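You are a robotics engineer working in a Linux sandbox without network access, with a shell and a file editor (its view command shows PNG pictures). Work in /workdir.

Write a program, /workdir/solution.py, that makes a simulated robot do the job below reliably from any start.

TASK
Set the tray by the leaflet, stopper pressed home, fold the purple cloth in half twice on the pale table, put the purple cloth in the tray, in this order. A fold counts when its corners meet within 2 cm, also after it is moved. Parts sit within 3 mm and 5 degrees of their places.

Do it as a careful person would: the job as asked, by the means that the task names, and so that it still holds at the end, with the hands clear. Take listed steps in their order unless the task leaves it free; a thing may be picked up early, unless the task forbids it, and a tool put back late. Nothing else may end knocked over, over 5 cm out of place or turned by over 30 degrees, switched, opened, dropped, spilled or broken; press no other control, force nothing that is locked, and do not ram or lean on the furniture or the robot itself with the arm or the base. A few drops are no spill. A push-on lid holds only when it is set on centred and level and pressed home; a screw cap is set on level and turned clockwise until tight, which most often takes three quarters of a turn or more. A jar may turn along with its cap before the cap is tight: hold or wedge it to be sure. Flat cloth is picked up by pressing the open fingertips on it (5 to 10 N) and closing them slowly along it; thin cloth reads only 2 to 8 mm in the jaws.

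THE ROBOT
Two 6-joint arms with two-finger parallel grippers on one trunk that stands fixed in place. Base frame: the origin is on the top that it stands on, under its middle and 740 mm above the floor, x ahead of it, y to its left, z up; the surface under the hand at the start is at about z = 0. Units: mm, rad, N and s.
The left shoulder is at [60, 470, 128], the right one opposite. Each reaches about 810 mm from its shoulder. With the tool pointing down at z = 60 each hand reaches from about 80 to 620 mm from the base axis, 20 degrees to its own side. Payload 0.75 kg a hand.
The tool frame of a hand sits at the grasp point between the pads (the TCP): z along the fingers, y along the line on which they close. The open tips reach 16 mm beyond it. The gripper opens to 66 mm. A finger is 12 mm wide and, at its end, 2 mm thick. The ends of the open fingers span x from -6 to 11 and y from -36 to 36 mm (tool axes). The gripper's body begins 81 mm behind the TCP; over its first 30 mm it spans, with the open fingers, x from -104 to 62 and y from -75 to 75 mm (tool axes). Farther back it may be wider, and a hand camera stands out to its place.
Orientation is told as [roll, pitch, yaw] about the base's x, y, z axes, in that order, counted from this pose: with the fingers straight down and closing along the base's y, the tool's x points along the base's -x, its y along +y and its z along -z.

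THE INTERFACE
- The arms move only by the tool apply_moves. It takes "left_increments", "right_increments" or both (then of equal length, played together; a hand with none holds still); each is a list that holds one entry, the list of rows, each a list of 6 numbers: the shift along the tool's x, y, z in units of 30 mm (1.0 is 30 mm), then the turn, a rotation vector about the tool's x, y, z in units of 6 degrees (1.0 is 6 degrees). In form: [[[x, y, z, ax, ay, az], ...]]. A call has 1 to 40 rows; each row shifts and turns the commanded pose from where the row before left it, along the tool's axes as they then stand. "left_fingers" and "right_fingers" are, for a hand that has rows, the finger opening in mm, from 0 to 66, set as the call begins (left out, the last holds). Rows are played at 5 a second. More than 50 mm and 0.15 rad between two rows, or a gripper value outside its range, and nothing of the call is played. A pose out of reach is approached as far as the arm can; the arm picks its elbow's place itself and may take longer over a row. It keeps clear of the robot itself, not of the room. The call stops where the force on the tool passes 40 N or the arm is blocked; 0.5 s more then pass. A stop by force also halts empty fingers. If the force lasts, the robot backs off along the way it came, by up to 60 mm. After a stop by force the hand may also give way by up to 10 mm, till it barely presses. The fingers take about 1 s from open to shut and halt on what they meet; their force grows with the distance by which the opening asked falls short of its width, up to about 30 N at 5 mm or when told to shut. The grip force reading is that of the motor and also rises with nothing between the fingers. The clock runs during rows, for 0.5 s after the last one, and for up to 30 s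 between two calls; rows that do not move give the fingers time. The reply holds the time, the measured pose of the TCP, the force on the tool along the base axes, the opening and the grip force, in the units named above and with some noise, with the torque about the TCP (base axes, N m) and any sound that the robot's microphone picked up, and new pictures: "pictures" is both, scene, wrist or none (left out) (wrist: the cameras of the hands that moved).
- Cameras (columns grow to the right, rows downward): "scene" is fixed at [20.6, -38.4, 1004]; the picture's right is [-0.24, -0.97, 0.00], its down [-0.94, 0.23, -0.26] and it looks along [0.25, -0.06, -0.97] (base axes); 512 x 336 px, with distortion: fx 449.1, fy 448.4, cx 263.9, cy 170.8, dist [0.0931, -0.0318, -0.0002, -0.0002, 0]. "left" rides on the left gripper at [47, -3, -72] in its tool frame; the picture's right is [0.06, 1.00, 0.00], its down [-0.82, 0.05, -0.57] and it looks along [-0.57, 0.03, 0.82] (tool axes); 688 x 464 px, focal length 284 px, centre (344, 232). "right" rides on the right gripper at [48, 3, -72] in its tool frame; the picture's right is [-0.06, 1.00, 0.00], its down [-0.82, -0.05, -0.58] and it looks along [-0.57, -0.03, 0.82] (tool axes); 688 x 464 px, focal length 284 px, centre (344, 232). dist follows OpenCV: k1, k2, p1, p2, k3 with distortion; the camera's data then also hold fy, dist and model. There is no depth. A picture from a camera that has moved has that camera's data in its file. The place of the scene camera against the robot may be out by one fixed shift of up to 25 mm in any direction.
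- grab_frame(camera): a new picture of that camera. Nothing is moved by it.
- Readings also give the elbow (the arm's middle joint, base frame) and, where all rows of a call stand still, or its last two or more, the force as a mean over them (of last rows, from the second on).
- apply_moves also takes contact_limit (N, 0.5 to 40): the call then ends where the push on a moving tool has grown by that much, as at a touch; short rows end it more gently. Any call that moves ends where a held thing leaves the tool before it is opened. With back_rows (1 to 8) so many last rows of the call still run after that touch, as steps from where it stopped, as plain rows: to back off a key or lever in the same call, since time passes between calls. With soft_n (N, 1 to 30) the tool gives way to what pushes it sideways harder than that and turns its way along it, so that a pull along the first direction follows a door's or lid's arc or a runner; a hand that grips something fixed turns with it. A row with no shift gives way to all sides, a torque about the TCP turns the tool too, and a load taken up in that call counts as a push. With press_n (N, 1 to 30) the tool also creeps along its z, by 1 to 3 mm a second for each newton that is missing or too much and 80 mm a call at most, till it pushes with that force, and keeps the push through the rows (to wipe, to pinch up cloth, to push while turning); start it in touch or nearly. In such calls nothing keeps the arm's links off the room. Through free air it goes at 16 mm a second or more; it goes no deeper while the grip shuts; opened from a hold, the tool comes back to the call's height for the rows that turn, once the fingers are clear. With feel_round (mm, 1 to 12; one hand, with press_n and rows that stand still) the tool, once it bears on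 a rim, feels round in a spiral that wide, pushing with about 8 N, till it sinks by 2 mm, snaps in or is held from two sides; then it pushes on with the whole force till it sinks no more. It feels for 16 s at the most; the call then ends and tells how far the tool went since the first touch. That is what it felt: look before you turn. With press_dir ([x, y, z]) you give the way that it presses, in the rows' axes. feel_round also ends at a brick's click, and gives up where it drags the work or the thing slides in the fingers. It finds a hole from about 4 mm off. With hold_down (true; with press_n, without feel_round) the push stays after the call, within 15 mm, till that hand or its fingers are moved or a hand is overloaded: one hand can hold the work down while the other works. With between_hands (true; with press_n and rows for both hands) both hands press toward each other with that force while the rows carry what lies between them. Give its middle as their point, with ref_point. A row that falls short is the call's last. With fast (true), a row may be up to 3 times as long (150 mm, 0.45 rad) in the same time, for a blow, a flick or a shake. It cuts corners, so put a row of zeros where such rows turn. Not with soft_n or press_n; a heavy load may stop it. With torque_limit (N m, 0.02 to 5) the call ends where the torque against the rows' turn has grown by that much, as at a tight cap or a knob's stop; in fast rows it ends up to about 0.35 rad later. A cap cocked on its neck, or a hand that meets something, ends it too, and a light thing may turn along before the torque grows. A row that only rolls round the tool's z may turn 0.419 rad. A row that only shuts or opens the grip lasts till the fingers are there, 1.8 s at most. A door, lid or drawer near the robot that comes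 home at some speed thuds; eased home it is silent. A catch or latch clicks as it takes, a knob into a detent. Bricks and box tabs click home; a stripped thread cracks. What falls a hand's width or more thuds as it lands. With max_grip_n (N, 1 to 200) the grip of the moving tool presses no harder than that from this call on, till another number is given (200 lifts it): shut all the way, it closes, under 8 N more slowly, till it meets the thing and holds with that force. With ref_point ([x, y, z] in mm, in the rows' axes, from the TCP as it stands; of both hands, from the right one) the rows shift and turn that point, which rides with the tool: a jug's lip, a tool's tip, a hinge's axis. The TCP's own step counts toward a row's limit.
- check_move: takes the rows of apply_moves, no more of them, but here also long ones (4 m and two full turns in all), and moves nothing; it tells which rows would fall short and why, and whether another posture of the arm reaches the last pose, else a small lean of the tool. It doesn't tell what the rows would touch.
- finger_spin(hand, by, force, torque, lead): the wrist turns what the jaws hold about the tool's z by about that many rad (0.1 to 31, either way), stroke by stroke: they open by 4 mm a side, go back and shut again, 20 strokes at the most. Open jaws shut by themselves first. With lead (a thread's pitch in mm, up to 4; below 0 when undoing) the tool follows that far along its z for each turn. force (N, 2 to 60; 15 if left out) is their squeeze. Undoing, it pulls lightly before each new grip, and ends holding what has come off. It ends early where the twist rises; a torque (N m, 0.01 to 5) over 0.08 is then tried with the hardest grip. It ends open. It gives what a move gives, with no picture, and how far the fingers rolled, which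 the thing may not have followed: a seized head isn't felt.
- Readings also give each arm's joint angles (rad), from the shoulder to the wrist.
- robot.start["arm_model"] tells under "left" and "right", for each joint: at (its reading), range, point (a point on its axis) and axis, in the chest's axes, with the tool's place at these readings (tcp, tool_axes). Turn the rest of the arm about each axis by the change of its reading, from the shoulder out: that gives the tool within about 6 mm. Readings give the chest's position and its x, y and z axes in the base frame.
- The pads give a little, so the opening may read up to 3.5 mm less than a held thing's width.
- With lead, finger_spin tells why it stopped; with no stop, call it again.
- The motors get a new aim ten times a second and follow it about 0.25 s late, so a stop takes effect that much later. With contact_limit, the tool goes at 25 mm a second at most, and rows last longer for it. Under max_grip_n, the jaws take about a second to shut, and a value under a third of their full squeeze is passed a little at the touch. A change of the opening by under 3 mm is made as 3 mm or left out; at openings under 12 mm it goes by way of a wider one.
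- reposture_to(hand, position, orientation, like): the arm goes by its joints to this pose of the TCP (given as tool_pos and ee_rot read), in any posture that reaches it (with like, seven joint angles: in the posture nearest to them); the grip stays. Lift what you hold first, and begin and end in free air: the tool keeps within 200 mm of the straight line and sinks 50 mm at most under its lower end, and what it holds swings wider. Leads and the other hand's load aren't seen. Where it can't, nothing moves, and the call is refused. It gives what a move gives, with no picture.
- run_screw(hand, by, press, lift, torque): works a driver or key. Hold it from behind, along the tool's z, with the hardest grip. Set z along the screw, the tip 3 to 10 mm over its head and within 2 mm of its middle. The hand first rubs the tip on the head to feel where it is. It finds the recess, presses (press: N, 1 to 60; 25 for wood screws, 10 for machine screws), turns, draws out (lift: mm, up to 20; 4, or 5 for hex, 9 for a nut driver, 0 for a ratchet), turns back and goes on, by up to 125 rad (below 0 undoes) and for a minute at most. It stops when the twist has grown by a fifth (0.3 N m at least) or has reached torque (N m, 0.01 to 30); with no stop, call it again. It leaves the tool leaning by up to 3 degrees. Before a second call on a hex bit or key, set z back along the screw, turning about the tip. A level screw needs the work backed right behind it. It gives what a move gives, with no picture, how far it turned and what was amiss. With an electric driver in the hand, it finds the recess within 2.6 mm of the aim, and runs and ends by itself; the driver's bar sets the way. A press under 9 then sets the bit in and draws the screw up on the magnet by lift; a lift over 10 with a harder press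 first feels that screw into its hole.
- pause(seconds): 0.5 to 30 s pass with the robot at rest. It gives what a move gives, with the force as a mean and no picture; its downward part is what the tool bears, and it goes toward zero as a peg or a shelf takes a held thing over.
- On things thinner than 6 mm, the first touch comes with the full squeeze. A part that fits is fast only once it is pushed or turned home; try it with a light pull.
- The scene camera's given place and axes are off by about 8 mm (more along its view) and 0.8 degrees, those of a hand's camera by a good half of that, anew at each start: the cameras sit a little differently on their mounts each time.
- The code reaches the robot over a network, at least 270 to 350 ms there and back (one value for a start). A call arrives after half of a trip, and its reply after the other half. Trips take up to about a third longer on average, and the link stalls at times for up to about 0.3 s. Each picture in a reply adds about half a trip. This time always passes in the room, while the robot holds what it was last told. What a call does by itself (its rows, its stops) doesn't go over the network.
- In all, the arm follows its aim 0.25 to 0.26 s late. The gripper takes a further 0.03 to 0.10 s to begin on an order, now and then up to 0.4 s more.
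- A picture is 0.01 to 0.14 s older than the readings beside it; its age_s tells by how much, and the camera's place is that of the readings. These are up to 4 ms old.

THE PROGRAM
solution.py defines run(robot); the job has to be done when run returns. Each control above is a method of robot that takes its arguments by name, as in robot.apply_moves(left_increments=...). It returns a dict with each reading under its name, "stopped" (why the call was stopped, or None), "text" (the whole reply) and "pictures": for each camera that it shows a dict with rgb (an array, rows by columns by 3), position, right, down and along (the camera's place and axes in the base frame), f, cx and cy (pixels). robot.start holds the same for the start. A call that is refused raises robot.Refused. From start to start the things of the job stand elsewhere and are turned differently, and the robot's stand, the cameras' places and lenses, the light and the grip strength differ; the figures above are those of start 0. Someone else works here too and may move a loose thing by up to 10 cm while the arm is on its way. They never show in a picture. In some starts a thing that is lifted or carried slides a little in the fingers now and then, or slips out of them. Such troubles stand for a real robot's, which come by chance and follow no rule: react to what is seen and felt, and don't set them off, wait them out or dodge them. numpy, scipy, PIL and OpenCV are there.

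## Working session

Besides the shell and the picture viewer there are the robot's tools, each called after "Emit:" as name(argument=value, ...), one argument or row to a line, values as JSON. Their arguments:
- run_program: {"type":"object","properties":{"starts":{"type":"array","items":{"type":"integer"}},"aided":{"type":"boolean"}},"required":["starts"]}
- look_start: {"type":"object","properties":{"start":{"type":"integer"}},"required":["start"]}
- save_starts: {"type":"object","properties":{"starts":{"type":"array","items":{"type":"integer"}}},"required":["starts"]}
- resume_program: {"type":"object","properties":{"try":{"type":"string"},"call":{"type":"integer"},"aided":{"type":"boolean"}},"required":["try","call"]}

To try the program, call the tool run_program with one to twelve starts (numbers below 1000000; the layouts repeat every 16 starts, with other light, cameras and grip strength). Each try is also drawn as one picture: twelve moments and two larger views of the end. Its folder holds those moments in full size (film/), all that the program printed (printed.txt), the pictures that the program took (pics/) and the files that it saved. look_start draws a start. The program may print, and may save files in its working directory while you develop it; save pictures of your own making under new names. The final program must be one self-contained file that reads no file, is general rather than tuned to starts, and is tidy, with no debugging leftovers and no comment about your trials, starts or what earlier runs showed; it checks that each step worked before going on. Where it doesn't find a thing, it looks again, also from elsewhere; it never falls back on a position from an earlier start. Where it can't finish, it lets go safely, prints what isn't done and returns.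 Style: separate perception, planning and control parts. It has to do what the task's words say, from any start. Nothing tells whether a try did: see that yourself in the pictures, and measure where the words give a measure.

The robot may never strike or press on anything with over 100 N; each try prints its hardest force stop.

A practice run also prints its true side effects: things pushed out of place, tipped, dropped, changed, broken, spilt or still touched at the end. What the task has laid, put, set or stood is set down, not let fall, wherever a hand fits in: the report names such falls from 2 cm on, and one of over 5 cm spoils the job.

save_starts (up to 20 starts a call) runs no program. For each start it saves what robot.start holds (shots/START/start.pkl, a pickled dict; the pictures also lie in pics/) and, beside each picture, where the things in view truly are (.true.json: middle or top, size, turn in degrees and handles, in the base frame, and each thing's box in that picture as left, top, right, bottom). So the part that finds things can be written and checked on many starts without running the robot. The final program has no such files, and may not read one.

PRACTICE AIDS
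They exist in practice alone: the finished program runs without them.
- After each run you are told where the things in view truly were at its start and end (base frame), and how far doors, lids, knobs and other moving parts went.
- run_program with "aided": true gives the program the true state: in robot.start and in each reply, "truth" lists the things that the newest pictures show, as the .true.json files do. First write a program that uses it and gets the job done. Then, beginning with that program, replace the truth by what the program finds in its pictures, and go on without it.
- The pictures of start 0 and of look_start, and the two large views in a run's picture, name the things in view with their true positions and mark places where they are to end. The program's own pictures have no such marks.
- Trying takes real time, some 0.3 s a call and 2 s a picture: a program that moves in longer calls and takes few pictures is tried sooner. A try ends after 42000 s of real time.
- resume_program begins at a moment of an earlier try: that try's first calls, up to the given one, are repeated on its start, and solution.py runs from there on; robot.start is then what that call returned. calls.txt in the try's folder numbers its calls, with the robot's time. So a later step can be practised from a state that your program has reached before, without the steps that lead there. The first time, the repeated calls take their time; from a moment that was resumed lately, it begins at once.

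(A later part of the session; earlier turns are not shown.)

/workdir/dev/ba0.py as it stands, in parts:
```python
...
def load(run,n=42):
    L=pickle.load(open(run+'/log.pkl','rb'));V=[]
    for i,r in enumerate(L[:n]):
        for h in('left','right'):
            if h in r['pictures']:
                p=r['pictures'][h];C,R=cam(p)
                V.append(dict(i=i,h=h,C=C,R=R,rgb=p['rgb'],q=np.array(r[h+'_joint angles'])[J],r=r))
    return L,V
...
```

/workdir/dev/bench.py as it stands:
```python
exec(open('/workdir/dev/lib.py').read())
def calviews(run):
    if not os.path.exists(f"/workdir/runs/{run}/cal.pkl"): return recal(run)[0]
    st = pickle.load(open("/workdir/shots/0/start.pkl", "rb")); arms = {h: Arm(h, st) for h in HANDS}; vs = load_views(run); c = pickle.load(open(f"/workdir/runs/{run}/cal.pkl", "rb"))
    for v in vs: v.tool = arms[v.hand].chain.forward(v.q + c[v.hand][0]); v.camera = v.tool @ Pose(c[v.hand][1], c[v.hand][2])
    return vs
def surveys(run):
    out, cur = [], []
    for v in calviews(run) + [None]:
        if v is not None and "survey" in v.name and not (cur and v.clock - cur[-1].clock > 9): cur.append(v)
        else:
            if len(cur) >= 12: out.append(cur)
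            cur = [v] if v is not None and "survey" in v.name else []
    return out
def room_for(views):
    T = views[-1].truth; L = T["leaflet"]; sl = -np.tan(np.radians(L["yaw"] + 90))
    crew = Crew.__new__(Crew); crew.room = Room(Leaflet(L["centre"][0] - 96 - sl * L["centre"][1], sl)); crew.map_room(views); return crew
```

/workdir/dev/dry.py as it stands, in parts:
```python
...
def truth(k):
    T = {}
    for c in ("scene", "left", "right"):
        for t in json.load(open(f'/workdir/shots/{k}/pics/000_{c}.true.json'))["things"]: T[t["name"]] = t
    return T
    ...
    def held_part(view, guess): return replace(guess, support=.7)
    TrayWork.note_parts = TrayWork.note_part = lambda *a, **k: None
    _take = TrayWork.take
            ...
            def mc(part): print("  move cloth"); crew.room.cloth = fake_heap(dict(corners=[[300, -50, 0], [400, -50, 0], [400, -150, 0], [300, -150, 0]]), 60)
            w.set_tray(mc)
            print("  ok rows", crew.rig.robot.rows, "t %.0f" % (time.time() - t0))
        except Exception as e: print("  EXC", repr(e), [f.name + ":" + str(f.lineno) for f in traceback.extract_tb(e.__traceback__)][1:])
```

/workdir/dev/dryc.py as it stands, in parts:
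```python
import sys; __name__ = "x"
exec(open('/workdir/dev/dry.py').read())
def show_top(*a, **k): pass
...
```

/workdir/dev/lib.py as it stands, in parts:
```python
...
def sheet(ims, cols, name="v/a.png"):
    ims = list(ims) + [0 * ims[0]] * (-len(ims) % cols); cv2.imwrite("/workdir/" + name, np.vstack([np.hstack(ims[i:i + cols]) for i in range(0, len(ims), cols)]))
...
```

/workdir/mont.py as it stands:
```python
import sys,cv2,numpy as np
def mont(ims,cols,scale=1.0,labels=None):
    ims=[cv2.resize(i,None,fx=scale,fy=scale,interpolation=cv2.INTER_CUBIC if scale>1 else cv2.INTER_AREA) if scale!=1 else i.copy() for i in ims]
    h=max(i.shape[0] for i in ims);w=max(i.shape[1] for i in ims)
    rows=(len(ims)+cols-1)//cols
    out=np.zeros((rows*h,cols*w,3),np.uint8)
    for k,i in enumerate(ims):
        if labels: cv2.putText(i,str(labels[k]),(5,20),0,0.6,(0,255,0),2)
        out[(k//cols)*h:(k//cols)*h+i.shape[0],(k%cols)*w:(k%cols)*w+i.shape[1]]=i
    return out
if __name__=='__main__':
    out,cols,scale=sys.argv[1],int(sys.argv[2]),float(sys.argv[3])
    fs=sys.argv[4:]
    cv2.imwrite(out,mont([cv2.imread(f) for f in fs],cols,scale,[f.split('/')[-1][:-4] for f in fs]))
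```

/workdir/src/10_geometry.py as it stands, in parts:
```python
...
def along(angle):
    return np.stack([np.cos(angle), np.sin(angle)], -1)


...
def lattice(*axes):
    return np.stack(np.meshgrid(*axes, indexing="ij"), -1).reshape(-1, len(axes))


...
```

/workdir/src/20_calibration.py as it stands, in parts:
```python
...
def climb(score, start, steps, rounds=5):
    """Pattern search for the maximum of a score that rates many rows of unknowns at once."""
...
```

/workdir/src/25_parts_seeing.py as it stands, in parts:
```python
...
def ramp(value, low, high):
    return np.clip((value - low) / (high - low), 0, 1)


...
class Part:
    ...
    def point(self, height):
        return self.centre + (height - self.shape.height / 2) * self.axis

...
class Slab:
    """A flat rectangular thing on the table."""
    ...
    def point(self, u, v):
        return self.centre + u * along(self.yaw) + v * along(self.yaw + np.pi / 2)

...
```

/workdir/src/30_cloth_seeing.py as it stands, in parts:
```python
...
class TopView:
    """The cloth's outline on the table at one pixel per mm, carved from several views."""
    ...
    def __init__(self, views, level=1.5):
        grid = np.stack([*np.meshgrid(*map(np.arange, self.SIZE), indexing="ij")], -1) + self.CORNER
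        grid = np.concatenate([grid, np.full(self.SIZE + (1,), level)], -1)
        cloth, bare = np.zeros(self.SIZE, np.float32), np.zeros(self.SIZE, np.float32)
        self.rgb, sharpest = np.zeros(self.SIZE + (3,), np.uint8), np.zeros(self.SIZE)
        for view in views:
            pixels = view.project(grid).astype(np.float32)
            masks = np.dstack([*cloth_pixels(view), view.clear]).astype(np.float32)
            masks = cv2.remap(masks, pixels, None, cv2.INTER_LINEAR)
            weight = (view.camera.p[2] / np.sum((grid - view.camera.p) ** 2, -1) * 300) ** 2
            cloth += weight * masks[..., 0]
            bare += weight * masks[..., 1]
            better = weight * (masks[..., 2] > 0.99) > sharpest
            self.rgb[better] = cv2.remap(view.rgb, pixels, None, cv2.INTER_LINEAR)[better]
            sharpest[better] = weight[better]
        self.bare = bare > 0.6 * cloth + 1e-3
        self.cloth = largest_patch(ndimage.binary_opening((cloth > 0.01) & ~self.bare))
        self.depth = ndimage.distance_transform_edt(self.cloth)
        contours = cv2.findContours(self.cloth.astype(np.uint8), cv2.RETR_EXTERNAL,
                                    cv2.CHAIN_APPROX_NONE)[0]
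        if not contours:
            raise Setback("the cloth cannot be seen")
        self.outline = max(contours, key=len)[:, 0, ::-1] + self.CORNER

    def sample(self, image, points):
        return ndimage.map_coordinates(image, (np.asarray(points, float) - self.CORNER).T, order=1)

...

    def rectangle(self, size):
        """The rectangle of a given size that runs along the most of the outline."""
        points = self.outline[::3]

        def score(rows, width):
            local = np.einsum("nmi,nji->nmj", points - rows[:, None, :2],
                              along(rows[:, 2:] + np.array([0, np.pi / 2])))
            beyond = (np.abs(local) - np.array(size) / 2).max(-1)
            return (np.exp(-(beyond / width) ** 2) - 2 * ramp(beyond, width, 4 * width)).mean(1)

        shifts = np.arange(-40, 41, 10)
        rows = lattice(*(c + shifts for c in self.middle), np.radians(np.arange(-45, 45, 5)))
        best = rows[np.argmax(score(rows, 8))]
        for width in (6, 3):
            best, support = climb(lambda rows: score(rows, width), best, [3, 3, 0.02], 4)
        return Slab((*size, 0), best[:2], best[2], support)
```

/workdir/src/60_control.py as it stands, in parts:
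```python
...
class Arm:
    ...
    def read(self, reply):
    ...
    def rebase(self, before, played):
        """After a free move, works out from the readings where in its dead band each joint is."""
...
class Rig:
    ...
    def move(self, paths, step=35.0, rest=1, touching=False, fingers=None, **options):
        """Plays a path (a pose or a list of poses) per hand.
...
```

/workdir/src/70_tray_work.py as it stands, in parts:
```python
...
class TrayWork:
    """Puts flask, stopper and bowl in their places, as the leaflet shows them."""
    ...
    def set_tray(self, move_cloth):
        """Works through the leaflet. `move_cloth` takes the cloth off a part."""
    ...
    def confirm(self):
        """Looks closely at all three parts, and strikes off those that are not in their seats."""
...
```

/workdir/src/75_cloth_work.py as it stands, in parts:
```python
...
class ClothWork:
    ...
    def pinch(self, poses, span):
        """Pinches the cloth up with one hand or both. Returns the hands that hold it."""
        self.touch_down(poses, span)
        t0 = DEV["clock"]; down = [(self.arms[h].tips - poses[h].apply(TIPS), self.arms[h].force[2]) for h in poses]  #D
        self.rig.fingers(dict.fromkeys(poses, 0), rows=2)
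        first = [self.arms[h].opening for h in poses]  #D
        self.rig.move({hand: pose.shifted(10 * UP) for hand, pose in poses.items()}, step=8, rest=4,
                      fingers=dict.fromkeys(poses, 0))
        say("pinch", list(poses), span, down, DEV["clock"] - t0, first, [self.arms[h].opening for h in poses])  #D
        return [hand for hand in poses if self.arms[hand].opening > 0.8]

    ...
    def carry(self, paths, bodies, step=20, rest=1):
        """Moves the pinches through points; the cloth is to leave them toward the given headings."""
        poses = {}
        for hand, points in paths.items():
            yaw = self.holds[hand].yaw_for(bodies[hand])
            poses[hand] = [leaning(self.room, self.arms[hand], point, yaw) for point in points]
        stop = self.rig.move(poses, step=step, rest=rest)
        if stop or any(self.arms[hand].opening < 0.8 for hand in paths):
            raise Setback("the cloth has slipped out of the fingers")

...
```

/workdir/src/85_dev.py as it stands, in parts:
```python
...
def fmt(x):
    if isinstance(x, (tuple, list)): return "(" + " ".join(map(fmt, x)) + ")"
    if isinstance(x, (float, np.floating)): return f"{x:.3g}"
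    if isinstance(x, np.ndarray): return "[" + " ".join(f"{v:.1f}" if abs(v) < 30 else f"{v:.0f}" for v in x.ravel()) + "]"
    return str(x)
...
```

```bash
cd /workdir; cat src/25_parts_seeing.py
```

```text
# =============================================================================
# Perception: the round parts, the tray, the board and the leaflet
# =============================================================================

TABLE_AREA = (30.0, 540.0, -600.0, 440.0)       # x from, x to, y from, y to
BOARD_TOP = TRAY_FLOOR = 8.0


def ramp(value, low, high):
    return np.clip((value - low) / (high - low), 0, 1)


def tealness(view):
    return ramp(view.tints[0], -0.05, -0.25) * ramp(view.tints[2], 20, 40)


def whiteness(view):
    red, blue, light = view.tints
    tint = np.hypot(red - 0.02, blue + 0.02)
    return ramp(tint, 0.22, 0.08) * ramp(light, 50, 110)


def corkness(view):
    red, blue, light = view.tints
    warmth = np.log(light * (1 - np.exp(np.minimum(blue - red, 0))) + 15) - 1.5 * np.clip(blue, -0.7, 0)
    return ramp(warmth - cv2.blur(warmth, (91, 91)), -0.2, 0.7) * ramp(red, 0.05, 0.15)


def brassness(view):
    return ramp(view.tints[1], -0.35, -0.7)


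@dataclass(frozen=True, eq=False)
class Shape:
    """A body of revolution: its outline and its sharp edges as (height, radius)."""
    name: str
    profile: tuple
    circles: tuple
    likeness: object
    side_tilts: tuple = (np.pi / 2,)    # tilts of the axis when it lies on its side

    @property
    def height(self):
        return self.profile[-1][0]

    @property
    def radius(self):
        return max(r for _, r in self.profile)

    def radius_at(self, heights):
        return np.interp(heights, *np.transpose(self.profile), left=-1, right=-1)

    def edge_points(self, eye):
        """The points and tangents of all edges that show from `eye`, in the shape's own axes."""
        angles = np.linspace(0, 2 * np.pi, 32, endpoint=False)
        points = [at_level(r * along(angles), h) for h, r in self.circles]
        tangents = [at_level(along(angles + np.pi / 2), 0)] * len(self.circles)
        h = np.arange(1.5, self.height, 3.0)
        r, slope = self.radius_at(h), self.radius_at(h + 0.5) - self.radius_at(h - 0.5)
        cosine = (r + slope * (eye[2] - h)) / max(np.hypot(*eye[:2]), 1e-3)
        shows = np.abs(cosine) < 0.98
        for side in (-1, 1):
            outward = along(heading(eye) + side * np.arccos(cosine[shows]))
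            points.append(np.c_[outward * r[shows, None], h[shows]])
            tangents.append(at_level(outward * slope[shows, None], 1))
        points, tangents = np.concatenate(points), unit(np.concatenate(tangents))
        sight = points + np.array([2, 5, 9, 14, 20, 28, 40])[:, None, None] * unit(eye - points)
        hidden = np.hypot(sight[..., 0], sight[..., 1]) < self.radius_at(sight[..., 2]) - 0.4
        return points[~hidden.any(0)], tangents[~hidden.any(0)]


FLASK = Shape("flask", ((0, 17), (2, 18), (46, 18), (52, 16.5), (57, 13), (59, 10.5), (72, 10.5)),
              ((0.5, 17.5), (72, 10.5), (72, 6.7)), tealness)
STOPPER = Shape("stopper", ((0, 6), (10, 6.5), (10.1, 12.5), (20.5, 12.5), (22, 11.2)),
                ((0, 6), (10.1, 12.5), (20.5, 12.5), (22, 11.2)), corkness, (np.pi / 2, 1.0))
BOWL = Shape("bowl", ((0, 22), (7, 22), (12, 25.5), (22, 28), (42, 29)),
             ((0, 22), (42, 29.1), (42, 26.3)), whiteness, (1.45,))
SMALL_RING = Shape("small ring", ((0, 22.4), (10, 22.4)), ((10, 22.4), (10, 19.0)), brassness)
LARGE_RING = Shape("large ring", ((0, 26.3), (7, 26.3)), ((7, 26.3), (7, 23.0)), brassness)
RINGS = {SMALL_RING: (102, 55), LARGE_RING: (102, -42)}      # places in the tray's own axes
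SEATS = {FLASK: SMALL_RING, STOPPER: FLASK, BOWL: LARGE_RING}


@dataclass
class Part:
    """A shape at a place; `support` tells how well the pictures bear that out (0 to 1)."""
    shape: Shape
    centre: np.ndarray
    axis: np.ndarray = field(default_factory=UP.copy)
    support: float = 0.0

    @classmethod
    def resting(cls, shape, xy, level, axis=UP):
        part = cls(shape, at(xy, 0), np.array(axis, float))
        return part.moved(Pose(UP * (level - part.lowest), np.eye(3)))

    def point(self, height):
        return self.centre + (height - self.shape.height / 2) * self.axis

    @property
    def foot(self):
        return self.point(0)

    @property
    def top(self):
        return self.point(self.shape.height)

    @property
    def lowest(self):
        return self.surface()[:, 2].min()

    @property
    def tilt(self):
        return angle_between(self.axis, UP)

    @property
    def frame(self):
        return Pose(self.foot, swing(UP, self.axis))

    def moved(self, pose):
        return Part(self.shape, pose.apply(self.centre), pose.R @ self.axis, self.support)

    def surface(self):
        angles = np.linspace(0, 2 * np.pi, 12, endpoint=False)
        return self.frame.apply(np.concatenate([at_level(r * along(angles), h)
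                                                for h, r in self.shape.profile]))

    def distance(self, points):
        """Roughly how far points are from the part's surface."""
        local = self.frame.inverse().apply(points)
        height = np.clip(local[..., 2], 0, self.shape.height)
        aside = np.hypot(local[..., 0], local[..., 1]) - self.shape.radius_at(height)
        beyond = np.abs(local[..., 2] - height)
        return np.where(aside > 0, np.hypot(aside, beyond), np.where(beyond > 0, beyond, aside))


def nearest_views(views, point, count=4):
    weights = np.array([view.value_at(view.clear, point[None])[1][0] for view in views])
    return [views[k] for k in np.argsort(-weights)[:count] if weights[k] > 0]


def edge_rater(views, part, blur=0.0):
    """A function that rates small moves (shift and turn) of a part by the edges in the views."""
    frame, sightings = part.frame, []
    for view in views:
        points, tangents = part.shape.edge_points(frame.inverse().apply(view.camera.p))
        points, tangents = frame.apply(points), tangents @ frame.R.T
        weights = view.value_at(view.clear, points)[1]
        tx, ty = unit(view.project(points + tangents) - view.project(points)).T
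        edges = cv2.GaussianBlur(view.edges, (0, 0), blur) if blur else view.edges
        sightings.append((view, edges, points, np.c_[ty * ty, -2 * tx * ty, tx * tx], weights))
    total = sum(sighting[-1].sum() for sighting in sightings) + 5

    def rate(moves):
        score = np.zeros(len(moves))
        for view, edges, points, across, weights in sightings:
            moved = points + moves[:, None, :3] + np.cross(moves[:, None, 3:], points - part.centre)
            strength = np.sqrt(np.maximum((sample(edges, view.project(moved)) * across).sum(-1), 0))
            score += strength / (strength + 0.08) @ weights
        return score / total

    return rate


def fit_part(views, part, freedom, reach=2.0):
    """Fits a part to the views' edges. It may move along the rows of `freedom` (shift, turn)."""
    for blur, step in ((1.5, reach / 2), (0.0, 0.4)):
        rate = edge_rater(views, part, blur)
        amounts, support = climb(lambda rows: rate(rows @ freedom), np.zeros(len(freedom)),
                                 [step] * len(freedom), 3)
        move = amounts @ freedom
        part = Part(part.shape, part.centre + move[:3], turn(move[3:]) @ part.axis, support)
    return part


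def free_moves(part):
    """All five ways in which a round part can move, each scaled to about 1 mm."""
    return np.vstack([np.eye(6)[:3], np.c_[np.zeros((2, 3)), part.frame.R[:, :2].T / 28]])


LEVEL_MOVES = np.eye(6)[:2]


def best_shift(views, part, reach):
    """The part, shifted sideways to where the edges fit it best."""
    steps = np.arange(-reach, reach + 0.1, 2.0)
    moves = np.pad(lattice(steps, steps), ((0, 0), (0, 4)))
    scores = edge_rater(views, part, 1.0 if reach > 8 else 0.0)(moves)
    return Part(part.shape, part.centre + moves[np.argmax(scores), :3], part.axis, scores.max())


def refit_upright(views, part, reach=8):
    """A part that stands in a known seat, fitted anew: it can only have shifted sideways."""
    fits = [fit_part(views, best_shift(views, Part(part.shape, part.centre + rise * UP), reach),
                     LEVEL_MOVES) for rise in (-3, -1.5, 0, 1.5, 3)]
    part = max(fits, key=lambda fit: fit.support)
    if part.shape not in RINGS:
        part.support *= ramp(colour_match(views, part), 0.0, 0.4)
    return part


def refit(views, part, reach=8):
    """A part that is known to be near a place, fitted anew. One that stands is set plumb."""
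    guesses = [part] + [replace(part, axis=-part.axis)] * (part.tilt > 1)
    part = max((fit_part(views, best_shift(views, guess, reach), free_moves(guess), 3.0)
                for guess in guesses), key=lambda fit: fit.support)
    plumb = fit_part(views, Part(part.shape, part.centre), np.eye(6)[:3], 1.5)
    if part.tilt < 0.05 or part.tilt < 0.16 and plumb.support > part.support - 0.05:
        part = plumb
    part.support *= ramp(colour_match(views, part), 0.0, 0.4)
    return part


def held_part(view, guess):
    """A part in the fingers, in tool axes, from that hand's picture."""
    x, y, z = view.tool.R.T
    part = guess.moved(view.tool)
    freedom = np.array([[*x, 0, 0, 0], [*z, 0, 0, 0], [*y / 2, 0, 0, 0], [0, 0, 0, *y / 28]])
    part = fit_part([view], part, freedom, 4.0)
    return part.moved(view.tool.inverse())


def colour_spots(views, shape, room, count):
    """The places where the views agree best on a patch of the shape's colour, and how well."""
    xs, ys = np.arange(*TABLE_AREA[:2], 5.0), np.arange(*TABLE_AREA[2:], 5.0)
    images = [shape.likeness(view) for view in views]
    best = np.zeros((len(xs), len(ys)))
    around = (shape.radius / 5 + shape.height / 11) * along(np.linspace(0, 2 * np.pi, 12, endpoint=False))
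    for z in (0.6 * shape.radius, shape.height - 4, shape.height + 6):
        points = at_level(lattice(xs, ys), z)
        votes = vote(views, images, points).reshape(best.shape)
        filled = ndimage.grey_closing(votes, 3)
        filled, votes = (cv2.GaussianBlur(image, (0, 0), shape.radius / 15) for image in (filled, votes))
        surround = np.max([ndimage.shift(votes, step, order=1, mode="nearest") for step in around], 0)
        best = np.maximum(best, (filled - surround) * room.may_hold(points).reshape(best.shape))
    peaks = np.argwhere((best == ndimage.maximum_filter(best, 7)) & (best > 0.02))
    return [(np.array([xs[i], ys[j]]), best[i, j] / best.max())
            for i, j in sorted(peaks, key=lambda p: -best[tuple(p)])[:count]]


def colour_match(views, part):
    heights = np.linspace(0.5, 0.85, 12) * part.shape.height
    inside = np.c_[0.6 * part.shape.radius_at(heights)[:, None] * along(2.4 * np.arange(12)), heights]
    return float(vote(views, [part.shape.likeness(view) for view in views], part.frame.apply(inside)).mean())


def fit_any_way(views, shape, spot, level):
    """The best fit of a part near a spot: standing, lying or upside down."""
    def merit(part):
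        return part.support * (1.05 if part.tilt < 0.4 else 1)

    axes = [UP, -UP] + [at(np.sin(tilt) * along(angle), np.cos(tilt)) for tilt in shape.side_tilts
                        for angle in np.linspace(0, 2 * np.pi, 20, endpoint=False)]
    guesses = [best_shift(views, Part.resting(shape, spot, level + rise, axis), 10 + shape.height / 6)
               for axis, rise in [(UP, 4), (UP, 9 - 1.5 * level)] + [(axis, 1) for axis in axes]]
    fits = [fit_part(views, guess, free_moves(guess), 3.0)
            for guess in [max(guesses[:3], key=merit)] + sorted(guesses[3:], key=merit)[-4:]]
    for part in fits:
        part.support *= ramp(colour_match(views, part), 0.0, 0.4) * ramp(part.lowest, -12, -3)
    return max(fits, key=merit)


def find_part(views, shape, room, ghosts=()):
    """The likeliest part of a shape on the table, or None. `ghosts` are places found empty."""
    best, best_merit = None, 0.0
    for spot, strength in colour_spots(views, shape, room, 6):
        weight = 0.7 + 0.3 * strength
        if best_merit > 0.72 * weight:
            break
        part = fit_any_way(nearest_views(views, at(spot, shape.radius)), shape, spot, room.level(spot))
        if part.support * weight > best_merit and all(dist(part.centre, ghost) > 25 for ghost in ghosts):
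            best, best_merit = part, part.support * weight
    return best


@dataclass
class Slab:
    """A flat rectangular thing on the table."""
    size: tuple
    centre: np.ndarray
    yaw: float
    support: float = 0.0

    def point(self, u, v):
        return self.centre + u * along(self.yaw) + v * along(self.yaw + np.pi / 2)

    def local(self, points):
        return (points[..., :2] - self.centre) @ along(self.yaw + np.array([0, np.pi / 2])).T

    def aside(self, points):
        """The distance of points from the slab, seen from above; negative within it."""
        beyond = np.abs(self.local(points)) - np.array(self.size[:2]) / 2
        return np.linalg.norm(np.maximum(beyond, 0), axis=-1) + np.minimum(beyond.max(-1), 0)

    def distance(self, points):
        aside, above = self.aside(points), points[..., 2] - self.size[2]
        return np.where((aside > 0) & (above > 0), np.hypot(aside, above), np.maximum(aside, above))


def find_slab(views, size, centre, reach, yaws):
    """A rectangle of dark wood on the pale table, near `centre`."""
    half = np.array(size[:2]) / 2
    normals = np.repeat([(1, 0), (-1, 0), (0, 1), (0, -1)], 8, axis=0)
    border = (normals + normals[:, ::-1] * np.tile(np.linspace(-0.9, 0.9, 8), 4)[:, None]) * half
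    xs, ys = (np.arange(c - reach - 200, c + reach + 200, 2.0) for c in centre)
    darkness = [2 * view.tints[0] - np.log(view.tints[2]) for view in views]
    grid = at_level(lattice(xs, ys), 0.8 * size[2])
    steps = []
    for view, image in zip(views, darkness):
        value, weight = view.value_at(image, grid)
        steps.append(np.dstack([value, weight]).reshape(len(xs), len(ys), 2))

    def score(rows, gap):
        cos, sin = np.cos(rows[:, 2, None]), np.sin(rows[:, 2, None])
        total, weights = 0.0, 3.0
        pairs = [np.stack([rows[:, 1, None] + sin * u + cos * v - ys[0],
                           rows[:, 0, None] + cos * u - sin * v - xs[0]], -1) / 2
                 for u, v in ((border - gap * normals).T, (border + gap * normals).T)]
        for image in steps:
            inside, outside = sample(image, pairs[0]), sample(image, pairs[1])
            weight = np.minimum(inside[..., 1], outside[..., 1])
            total += (np.tanh((inside[..., 0] - outside[..., 0]) / 0.4) * weight).sum(1)
            weights += weight.sum(1)
        return total / weights

    shifts = np.arange(-reach, reach + 1, 10.0)
    rows = lattice(centre[0] + shifts, centre[1] + shifts, yaws)
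    best = rows[np.argmax(score(rows, 12))]
    for gap in (7, 3):
        best, support = climb(lambda rows: score(rows, gap), best, [gap / 2, gap / 2, gap / 300], 3)
    return Slab(size, best[:2], best[2], support)


def find_tray(views):
    """The tray, with its first axis toward the end that holds the rings, and the rings."""
    tray = find_slab(views, (300, 210, 22), (320, -365), 130, np.radians(np.arange(-135, -44, 5)))
    rings = {shape: Part.resting(shape, tray.point(*place), TRAY_FLOOR) for shape, place in RINGS.items()}
    seen = [refit_upright(nearest_views(views, ring.centre), ring, 10) for ring in rings.values()]
    shifts = [ring.centre - rings[ring.shape].centre for ring in seen if ring.support > 0.55]
    shift = np.mean(shifts, axis=0)[:2] if shifts else np.zeros(2)
    tray.centre = tray.centre + shift
    return tray, {shape: Part(shape, ring.centre + at(shift, 0)) for shape, ring in rings.items()}


def find_board(views):
    return find_slab(views, (120, 220, 8), (300, 240), 110, np.radians(np.arange(-180, 0, 6)))


@dataclass
class Leaflet:
    """The face of the leaflet's stand, taken as a leaning wall without ends."""
    foot: float
    slant: float
    SLOPE = 0.555

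    @classmethod
    def through(cls, points):
        points = points[(points[:, 2] > 15) & (points[:, 2] < 270) & (np.abs(points[:, 1]) < 330)]
        rows = lattice(np.arange(420.0, 600.0, 2.0), np.arange(-0.25, 0.25, 0.01))
        gaps = (points[:, 0] - cls.SLOPE * points[:, 2]) - rows[:, :1] - rows[:, 1:] * points[:, 1]
        votes = np.exp(-(gaps / 4) ** 2).sum(1)
        return cls(*rows[np.argmax(votes)]) if votes.max() > 12 else None

    def distance(self, points):
        face = self.foot + self.slant * np.clip(points[..., 1], -300, 250) + self.SLOPE * points[..., 2]
        return (face - points[..., 0]) / np.hypot(1, self.SLOPE)
```

```bash
cd /workdir; python3 - <<'E'
import re
p='src/75_cloth_work.py'; s=open(p).read()
s=s.replace('''step=8, rest=4,
                      fingers=dict.fromkeys(poses, 0))''','''step=8, rest=4,
                      fingers=dict.fromkeys(poses, 0), touching=True)
        for hand in poses:
            self.arms[hand].rebase(None, None)''')
s=s.replace('''        stop = self.rig.move(poses, step=step, rest=rest)
        if stop or any(''','''        self.rig.move(poses, step=step, rest=rest)
        if any(''')
open(p,'w').write(s)
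p='dev/dry.py'; s=open(p).read()
s=s.replace('''    def held_part(view, guess)''','''    refit_upright = refit
    def held_part(view, guess)''')
s=s.replace("TrayWork.note_parts = TrayWork.note_part = lambda *a, **k: None","TrayWork.note_parts = TrayWork.note_part = TrayWork.look_again = lambda *a, **k: None")
s=s.replace("            w.set_tray(mc)\n","            w.set_tray(mc); w.confirm()\n")
open(p,'w').write(s)
E
time python3 dev/dry.py "range(16)" none 2>&1 | tr '\n' ' ' | cut -c1-3000; echo; sed -n 1,40p src/20_calibration.py | head -5; grep -n "call\b" runs/030_start12/calls.txt | head -3; sed -n 234,238p runs/030_start12/calls.txt | cut -c1-300
```

```text
== layout 0   ok rows 981 t 4 == layout 1   ok rows 872 t 3 == layout 2   ok rows 952 t 5 == layout 3   ok rows 994 t 5 == layout 4   ok rows 986 t 5 == layout 5   ok rows 1033 t 6 == layout 6   ok rows 996 t 5 == layout 7   move cloth   ok rows 1071 t 6 == layout 8   ok rows 969 t 5 == layout 9   ok rows 1093 t 6 == layout 10   ok rows 1082 t 6 == layout 11   ok rows 988 t 4 == layout 12   ok rows 960 t 4 == layout 13   ok rows 900 t 4 == layout 14   ok rows 895 t 4 == layout 15   ok rows 1242 t 17 

# =============================================================================
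# Perception: pictures and self-calibration
# =============================================================================

TIPS = np.array([3.0, 0.0, 16.0])       # the point between the finger tips, in tool axes
234 576.5 s apply_moves
235 577.9 s apply_moves
236 580.4 s apply_moves
237 582.2 s apply_moves
238 583.5 s apply_moves
real	1m31.923s
user	1m31.060s
sys	0m0.150s
```

```bash
cd /workdir; ls runs/022_start11 runs/030_start2 runs/032_start2 | grep -v survey | tr '\n' ' ' | cut -c1-3500; cat runs/032_start2/log.txt | cut -c1-200
```

```text
runs/022_start11: calls.txt d001__scene.png d002_up_left.png d003_up_right.png d004__scene.png d005__left.png d006__right.png d007__left.png d008__right.png d009_top.png film film.png pics printed.txt solution.py views.pkl  runs/030_start2: cal.pkl calls.txt d017_look_right.png d018_look_right.png d019_held_right.png d020_look_right.png d021_look_right.png d022_look_right.png d023_held_right.png d024_check_right.png d025_look_right.png d026_look_right.png d027_look_left.png d028_look_left.png d029_look_left.png d030_held_left.png d031_held_left.png d032_check_left.png d033_look_left.png d034_look_left.png d035_look_right.png d036_look_right.png d037_check_right.png d038_look_right.png d039_look_right.png d040_look_right.png d041_look_right.png d042_held_right.png d043_look_right.png d044_look_right.png d045_look_right.png d046_held_right.png d047_check_right.png d048_look_right.png d049_look_right.png d050_check_right.png d051_look_right.png d052_look_right.png d053_look_left.png d054_look_left.png d055_look_left.png d056_held_left.png d057_held_left.png d058_check_left.png d059_look_left.png d060_look_left.png d061_look_right.png d062_look_right.png d063_held_right.png d064_look_right.png d065_look_right.png d066_look_right.png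 d067_held_right.png d068_check_right.png d069_look_right.png d070_look_right.png d071_start_left.png d072_start_right.png d073_start_left.png d074_start_right.png d075_Tstart.png d076_close_left.png d077_aim.png d078_close_right.png d079_Tline.png d080_close_right.png d081_aim.png d082_close_left.png d083_Tline.png d084_close_left.png d085_aim.png d086_close_left.png d087_aim.png d088_close_left.png d089_Tpair.png d090_close_left.png d091_aim.png d092_lay1_left.png d093_lay1_right.png d094_lay1_left.png d095_lay1_right.png d096_Tlay1.png d097_close_left.png d098_aim.png d099_close_left.png d100_aim.png d101_close_right.png d102_aim.png d103_lay2_left.png d104_lay2_right.png d105_lay2_left.png d106_lay2_right.png d107_Tlay2.png d108_close_left.png d109_aim.png d110_close_right.png d111_aim.png d112_close_right.png d113_aim.png d114_lay3_left.png d115_lay3_right.png d116_lay3_left.png d117_lay3_right.png d118_Tlay3.png film film.png log.txt pics printed.txt room.pkl solution.py views.pkl  runs/032_start2: calls.txt d001_a_left.png d002_a_right.png d003_a_left.png d004_a_right.png d005_Ta.png d006_close_left.png d007_aim.png d008_close_right.png d009_aim.png d010_close_right.png d011_aim.png d012_hung_scene.png d013_hung_scene.png d014_shaken_scene.png d015_shaken_scene.png d016_shaken_scene.png film film.png log.txt pics printed.txt solution.py trace.txt views.pkl 
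2 t=530 overview a 1 cloth (409 -163 6) (123 -155 9) (124 136 3) (379 87 1) open 0.97 top 14
10 t=551 pinch (left) 40 (([-0.1 0.2 0.7] 9.5)) 8.1 (2.5) (2.5)
16 t=568   [stop] stopped in row 4 (right hand): the held thing left the tool; the commanded pose is now the measured one ()
16 t=568 pinch (right) 40 (([0.2 0.9 1.9] 13.3)) 7.7 (3.2) (0)
22 t=583 pinch (right) 44 (([0.6 0.7 2.0] 13.7)) 8 (4.7) (4)
24 t=587 hung cloth (322 -159 86) (253 -133 341) (260 135 321) (267 97 87) open 0.15 top 341
26 t=593 hung cloth (315 -158 85) (253 -133 341) (260 135 321) (265 99 87) open 0.13 top 341
27 t=596 shake None (2.5 2.2) ([274 110 307] [274 -122 317])
28 t=596 shaken cloth (310 -156 81) (256 -132 340) (260 135 320) (264 103 83) open 0.13 top 340
29 t=599 shake None (2.5 2.2) ([272 111 309] [271 -122 317])
30 t=599 shaken cloth (285 -155 79) (254 -133 340) (259 136 321) (260 111 79) open 0.13 top 340
31 t=601   [stop] None (left hand out of reach, approached as far as the arm can: row 1 (row 1: joint 5 at its end (1 is at the shoulder); short by 26.0 mm and 0.0 rad) right hand out of reach, approa
31 t=601 shake out of reach (2.5 2.2) ([273 112 332] [273 -122 339])
32 t=601 shaken cloth (316 -157 104) (255 -132 362) (259 137 345) (261 99 103) open 0.14 top 362
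33 t=607 hung cloth (304 -158 68) (255 -134 327) (260 126 298) (276 113 65) open 0.12 top 327
34 t=614   [stop] stopped in row 31 (left hand): the held thing left the tool; the commanded pose is now the measured one ()
```

```bash
cd /workdir; python3 mont.py v/a.png 2 1.0 runs/030_start2/d092_lay1_left.png runs/030_start2/d095_lay1_right.png runs/030_start2/d084_close_left.png runs/030_start2/d088_close_left.png
```

```text
(no output)
```

View /workdir/v/a.png

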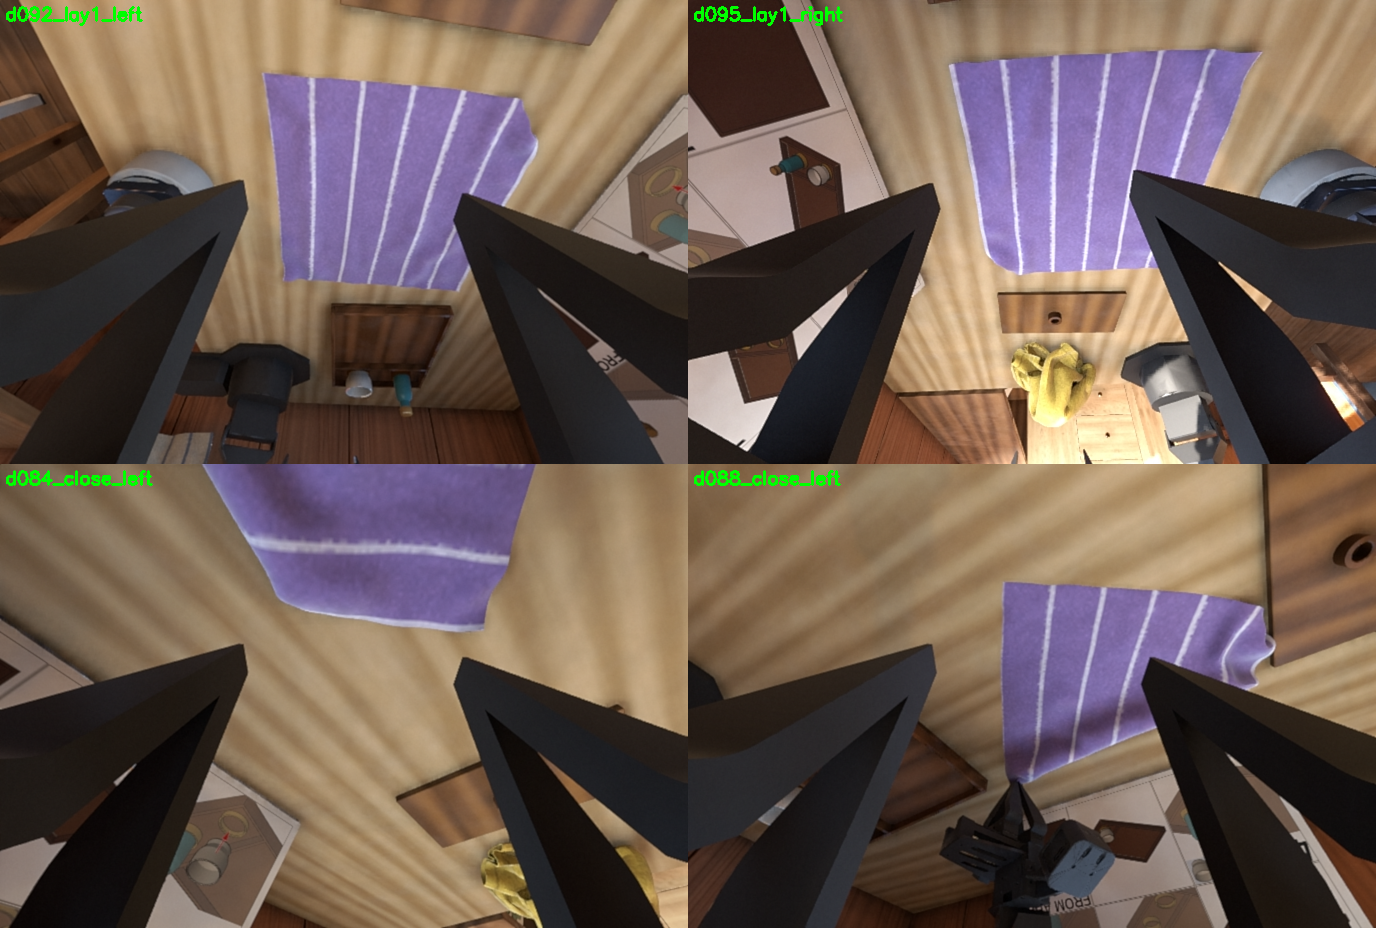

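```bash
cd /workdir; tail -22 runs/022_start11/solution.py | cut -c1-260; cat runs/022_start11/printed.txt | cut -c1-220 | head -20; grep -n "def run" -A16 runs/020_start11/solution.py | tail -24 | cut -c1-260
```

```text
    for k in range(tries):
        down(rig, todo, span); t0 = DEV["clock"]
        rig.fingers({h: 0 for h in todo}, rows=2); first = [(rig.arms[h].opening, rig.arms[h].grip) for h in todo]
        rig.move({h: tips(xy, 10, R) for h, (xy, R) in todo.items()}, step=8, rest=4, fingers={h: 0 for h in todo})
        say("grab", round(DEV["clock"] - t0, 1), first, [(h, rig.arms[h].opening, rig.arms[h].grip) for h in todo])
        todo = {h: s for h, s in todo.items() if rig.arms[h].opening < 0.8}; span += 8
        if not todo: return
    raise Unfinished("missed")
def edge_point(top, origin, direction, inset):
    d = unit(direction); s = np.arange(0, 260, 0.5); inside = top.sample(top.cloth.astype(float), np.asarray(origin) + s[:, None] * d) > .5
    return origin + (s[inside].max() - inset) * d
def middle(top): return np.argwhere(top.cloth).mean(0) + top.CORNER
def run(robot):
    robot = Spy(robot); rig = resumed(robot, "005_start11"); L, Rr = rig.arms["left"], rig.arms["right"]
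    xy = {h: tipof(rig.arms[h])[:2] for h in HANDS}; say(xy)
    def both(dy, z, lean): return {"left": tips(xy["left"] + dy * along(np.radians(87)), z, hand_axes(-np.pi - 0.05, 0.35, -0.8)), "right": tips(xy["right"] + dy * along(np.radians(87)), z, hand_axes(-0.05, lean, 1.7))}
    rig.move(path([both(0, 60, 0.3), both(0, 180, 0.45)]), step=20, rest=3); say(cl(), L.opening, Rr.opening); scene(rig)
    for h in HANDS: keep(rig.look(h), "up")
    rig.move(path([both(-60, 175, 0.45), both(-55, 160, 0.45), both(70, 20, 0.35), both(85, 10, 0.35)]), step=15); say(cl()); scene(rig)
    rig.fingers({h: 50 for h in HANDS}); up(rig, HANDS, 60)
    rig.move({"left": Pose(np.array([200, 220, 220]), hand_axes(-np.pi, 0.25, 0)), "right": Pose(np.array([330, -130, 200]), hand_axes(0, 0.25, 1.5))})
    top = overview(rig)
[None t=374.3] {'left': array([235.8,  -6. ]), 'right': array([351.7, -11.7])}
[1 t=377.8] corners [[226, 33, 49], [218, 17, 100], [221, 12, 63], [205, 38, 89]] open 0.12 top 205.0 3.0 3.0
[5 t=384.9] corners [[240, -14, 1], [204, -12, 15], [218, -46, 6], [223, 12, 6]] open 0.22 top 32.0
[15 t=399.1] corners [[240, -14, 1], [203, -16, 14], [215, -49, 5], [223, 11, 7]] open 0.25 top 33.0 area 19964
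879:def run(robot):
880-    robot = Spy(robot); rig = resumed(robot, "005_start11"); L, Rr = rig.arms["left"], rig.arms["right"]
881-    top = overview(rig); c = middle(top)
882-    slide(rig, {h: (edge_point(top, c + [0, s * 100], (-1, 0), 8), hand_axes(0)) for h, s in SIDE.items()}, {h: (-35, 8 * s) for h, s in SIDE.items()})
883-    top = overview(rig); c = middle(top)
884-    slide(rig, {"left": (edge_point(top, c, (0, 1), 40), hand_axes(-np.pi / 2))}, {"left": (0, 50)}, span=60)
885-    top = overview(rig, yc=30); c = middle(top)
886-    slide(rig, {"right": (edge_point(top, c, (0, -1), 15), hand_axes(np.pi / 2))}, {"right": (0, -70)}, span=60)
887-    top = overview(rig); c = middle(top)
888-    # drape fold 1, hands apart in y
889-    spec = {h: (edge_point(top, c, (0, s), 9), hand_axes(-s * np.pi / 2)) for h, s in SIDE.items()}
890-    grab(rig, spec)
891-    def both(dx, z): return {h: tips(xy + [dx, 0], z, R) for h, (xy, R) in spec.items()}
892-    rig.move(both(0, 185), step=20, rest=3); say(cl()); scene(rig)
893-    rig.move(path([both(-50, 180), both(-45, 155), both(90, 20), both(105, 8)]), step=15); say(cl()); scene(rig)
894-    release(rig, HANDS, 44); top = overview(rig)
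```

```bash
cd /workdir; python3 mont.py v/a.png 2 1.0 runs/022_start11/d005__left.png runs/022_start11/d008__right.png
```

```text
(no output)
```

View /workdir/v/a.png

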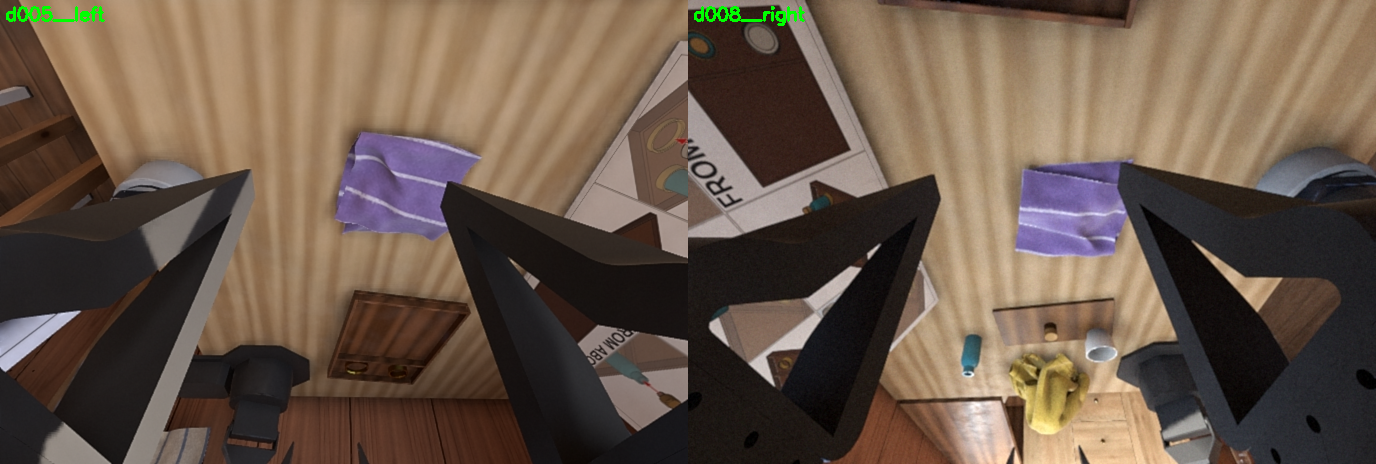

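```bash
cd /workdir; grep -n "^def run" -A16 runs/021_start11/solution.py | tail -17 | cut -c1-260; cat runs/021_start11/printed.txt | cut -c1-220 | head -20; python3 - <<'E'
import pickle,numpy as np
s=pickle.load(open('/workdir/shots/0/start.pkl','rb'))
print(s['arm_model']['left']['range'], s['arm_model']['right']['range'])
E
```

```text
879:def run(robot):
880-    robot = Spy(robot); rig = resumed(robot, "005_start11"); L, Rr = rig.arms["left"], rig.arms["right"]
881-    top = overview(rig); c = middle(top); d = along(np.radians(-3))
882-    rig.move({"left": Pose(np.array([200, 150, 220]), hand_axes(-np.pi, 0.25, 0)), "right": Pose(np.array([350, -130, 200]), hand_axes(0, 0.25, np.pi))})
883-    spec = {"left": (edge_point(top, c, -d, 12), hand_axes(-np.pi - 0.05, 0.25, -0.05)), "right": (edge_point(top, c, d, 12), hand_axes(-0.05, 0.25, np.pi - 0.05))}
884-    grab(rig, spec, 50)
885-    for h in HANDS: keep(rig.look(h), "held")
886-    def both(dy, z): return {h: tips(xy + dy * along(np.radians(87)), z, R) for h, (xy, R) in spec.items()}
887-    rig.move(both(0, 190), step=20, rest=3); say(cl(), L.opening, Rr.opening); scene(rig)
888-    for h in HANDS: keep(rig.look(h), "up")
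889-    rig.move(path([both(60, 185), both(55, 160), both(-80, 20), both(-95, 10)]), step=15); say(cl()); scene(rig)
890-    release(rig, HANDS, 50)
891-    rig.move({"left": Pose(np.array([200, 150, 220]), hand_axes(-np.pi, 0.25, 0)), "right": Pose(np.array([350, -160, 200]), hand_axes(0, 0.25, np.pi))})
892-    top = overview(rig)
[6 t=356.4] corners [[244, 166, 1], [203, -121, 2], [222, -154, 8], [215, 87, 2]] open 0.49 top 14.0 area 41603
[12 t=370.0] down [(array([ 2.1, -0.6,  0.9]), 12), (array([0.2, 0.4, 4. ]), 16)]
[14 t=374.3] grab 4.3 [(9.1, 29.3), (3.4, 9.9)] [('left', 3.0, 11.6), ('right', 3.0, 9.6)]
Traceback (most recent call last):
  File "solution.py", line 887, in run
    rig.move(both(0, 190), step=20, rest=3); say(cl(), L.opening, Rr.opening); scene(rig)
    ~~~~~~~~^^^^^^^^^^^^^^^^^^^^^^^^^^^^^^^
  File "solution.py", line 621, in move
    commands = {hand: self.arms[hand].commands_for(poses)
                      ~~~~~~~~~~~~~~~~~~~~~~~~~~~~^^^^^^^
  File "solution.py", line 521, in commands_for
    raise Unfinished(f"the {self.name} hand cannot reach {np.round(pose.p)}")
<run_path>.Unfinished: the right hand cannot reach [359. -12. 132.]
[[-3.05433, 3.05433], [-1.81514, 1.22173], [0.0, 0.0], [0.03491, 3.10669], [-3.05433, 3.05433], [-1.8326, 2.19911], [-3.05433, 3.05433]] [[-3.05433, 3.05433], [-1.81514, 1.22173], [0.0, 0.0], [0.03491, 3.10669], [-3.05433, 3.05433], [-1.8326, 2.19911], [-3.05433, 3.05433]]
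```

```bash
cd /workdir
python3 - <<'E'
p='/workdir/src/30_cloth_seeing.py'; s=open(p).read()
s=s.replace("self.depth = ndimage.distance_transform_edt(self.cloth)\n        contours","self.depth = (ndimage.distance_transform_edt(self.cloth)\n                      - ndimage.distance_transform_edt(~self.cloth))\n        contours")
i=s.index("    def rectangle(self, size):")
s=s[:i]+'''    def rectangle(self, size):
        """The rectangle of about a given size that runs along the most of the outline."""
        points = self.outline[::3]

        def score(rows, width):
            local = np.einsum("nmi,nji->nmj", points - rows[:, None, :2],
                              along(rows[:, 2:3] + np.array([0, np.pi / 2])))
            beyond = (np.abs(local) - rows[:, None, 3:] / 2).max(-1)
            return (np.exp(-(beyond / width) ** 2) - ramp(beyond, width, 4 * width)).mean(1)

        shifts = np.arange(-30, 31, 10)
        rows = lattice(*(c + shifts for c in self.middle), np.radians(np.arange(-45, 45, 5)), *np.c_[size,])
        best = rows[np.argmax(score(rows, 10))]
        for width in (8, 4):
            best, support = climb(lambda rows: score(rows, width), best, [3, 3, 0.02, 4, 4], 4)
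        return Slab((*best[3:], 0), best[:2], best[2], support)

    def gaps(self, sheet):
        """How far the cloth stays behind each corner of a rectangle, and strays from each side."""
        signs = np.array([(1, 1), (-1, 1), (-1, -1), (1, -1)])
        corners = np.array([sheet.point(*(sign * sheet.size[:2] / 2)) for sign in signs])
        sides = np.linspace(corners, np.roll(corners, -1, 0), 21)[3:-3]
        return (-self.sample(self.depth, corners),
                np.abs(self.sample(self.depth, sides.reshape(-1, 2))).reshape(-1, 4).max(0))


'''
s=s.replace("*np.c_[size,])","size[:1], size[1:])")
open(p,'w').write(s)
E
cat > dev/b3.py <<'E'
exec(open('/workdir/dev/bench.py').read())
for run in sys.argv[1:]:
    vs = [v for v in calviews(run) if "lay" in v.name]
    for i in range(0, len(vs), 4):
        top = TopView(vs[i:i+4]); t0=time.time(); r = top.rectangle((290, 290)); c, s = top.gaps(r)
        print(run, vs[i].name[5:9], fmt([r.centre, np.array(r.size[:2]), np.degrees(r.yaw), r.support, c, s]), np.array(vs[i+3].truth["purple cloth"]["own_corners"]).astype(int).tolist())
E
python3 dev/b3.py 030_start0 030_start2 030_start7 030_start12
```

```text
030_start0 lay1 ([269 -32] [288 293] 2.01 0.895 [2.8 3.2 4.4 12.8] [1.5 2.7 2.6 3.5]) [[407, 123, 1], [402, -159, 1], [126, -178, 6], [123, 112, 7]]
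030_start0 lay2 ([309 -42] [280 292] 2.71 0.773 [1.5 1.6 0.8 21.2] [2.1 2.9 7.6 7.1]) [[452, 112, 4], [427, -154, 1], [177, -194, 5], [163, 101, 3]]
030_start0 lay3 ([271 -28.9] [282 292] 1 0.871 [0.7 8.9 4.6 18.1] [2.6 3.1 3.4 2.0]) [[410, 123, 4], [396, -155, 1], [123, -169, 6], [127, 111, 14]]
030_start2 lay1 ([271 -14.2] [288 294] -1 0.879 [32 1.2 4.9 2.3] [1.9 3.2 2.1 3.1]) [[409, -163, 6], [123, -155, 9], [124, 136, 3], [379, 87, 1]]
030_start2 lay2 ([318 6.5] [274 293] -6 0.697 [26.8 -0.5 2.1 3.5] [5.8 1.8 1.7 17.3]) [[456, -151, 5], [165, -124, 1], [197, 169, 3], [426, 98, 1]]
030_start2 lay3 ([265 -12.2] [278 292] -1.43 0.75 [30 -1.5 15.8 1.1] [2.8 5.5 3.2 2.6]) [[398, -162, 9], [114, -139, 5], [120, 140, 5], [365, 88, 1]]
030_start7 lay1 ([269 41] [284 293] 3.28 0.905 [3.2 5.6 4.0 7.6] [2.2 2.9 2.7 2.9]) [[406, 187, 1], [121, 173, 6], [130, -110, 4], [408, -106, 1]]
030_start7 lay2 ([318 15.6] [278 294] 2.44 0.792 [2.1 4.1 3.5 8.4] [2.9 3.1 2.9 3.8]) [[465, 158, 6], [173, 150, 5], [182, -137, 4], [464, -127, 2]]
030_start7 lay3 ([266 42] [282 290] 5 0.755 [-1.5 9.5 3.0 9.6] [3.8 5.4 2.7 6.8]) [[399, 194, 4], [110, 162, 9], [126, -113, 5], [406, -101, 3]]
030_start12 lay1 ([257 -66] [290 262] 4 0.481 [31 40 9.0 2.4] [16.9 39 3.0 16.1]) [[333, 81, 1], [417, -182, 2], [127, -198, 2], [150, 77, 2]]
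030_start12 lay2 ([293 -63] [302 255] -9.57 0.479 [1.5 35 42 15.2] [4.7 39 9.6 3.9]) [[435, 80, 5], [408, -175, 3], [173, -173, 1], [223, 93, 2]]
030_start12 lay3 ([265 -67] [284 282] -4.86 0.545 [10.5 10.2 19.4 36] [7.8 1.8 27.7 6.5]) [[378, 81, 4], [393, -164, 1], [120, -177, 1], [163, 91, 19]]
```

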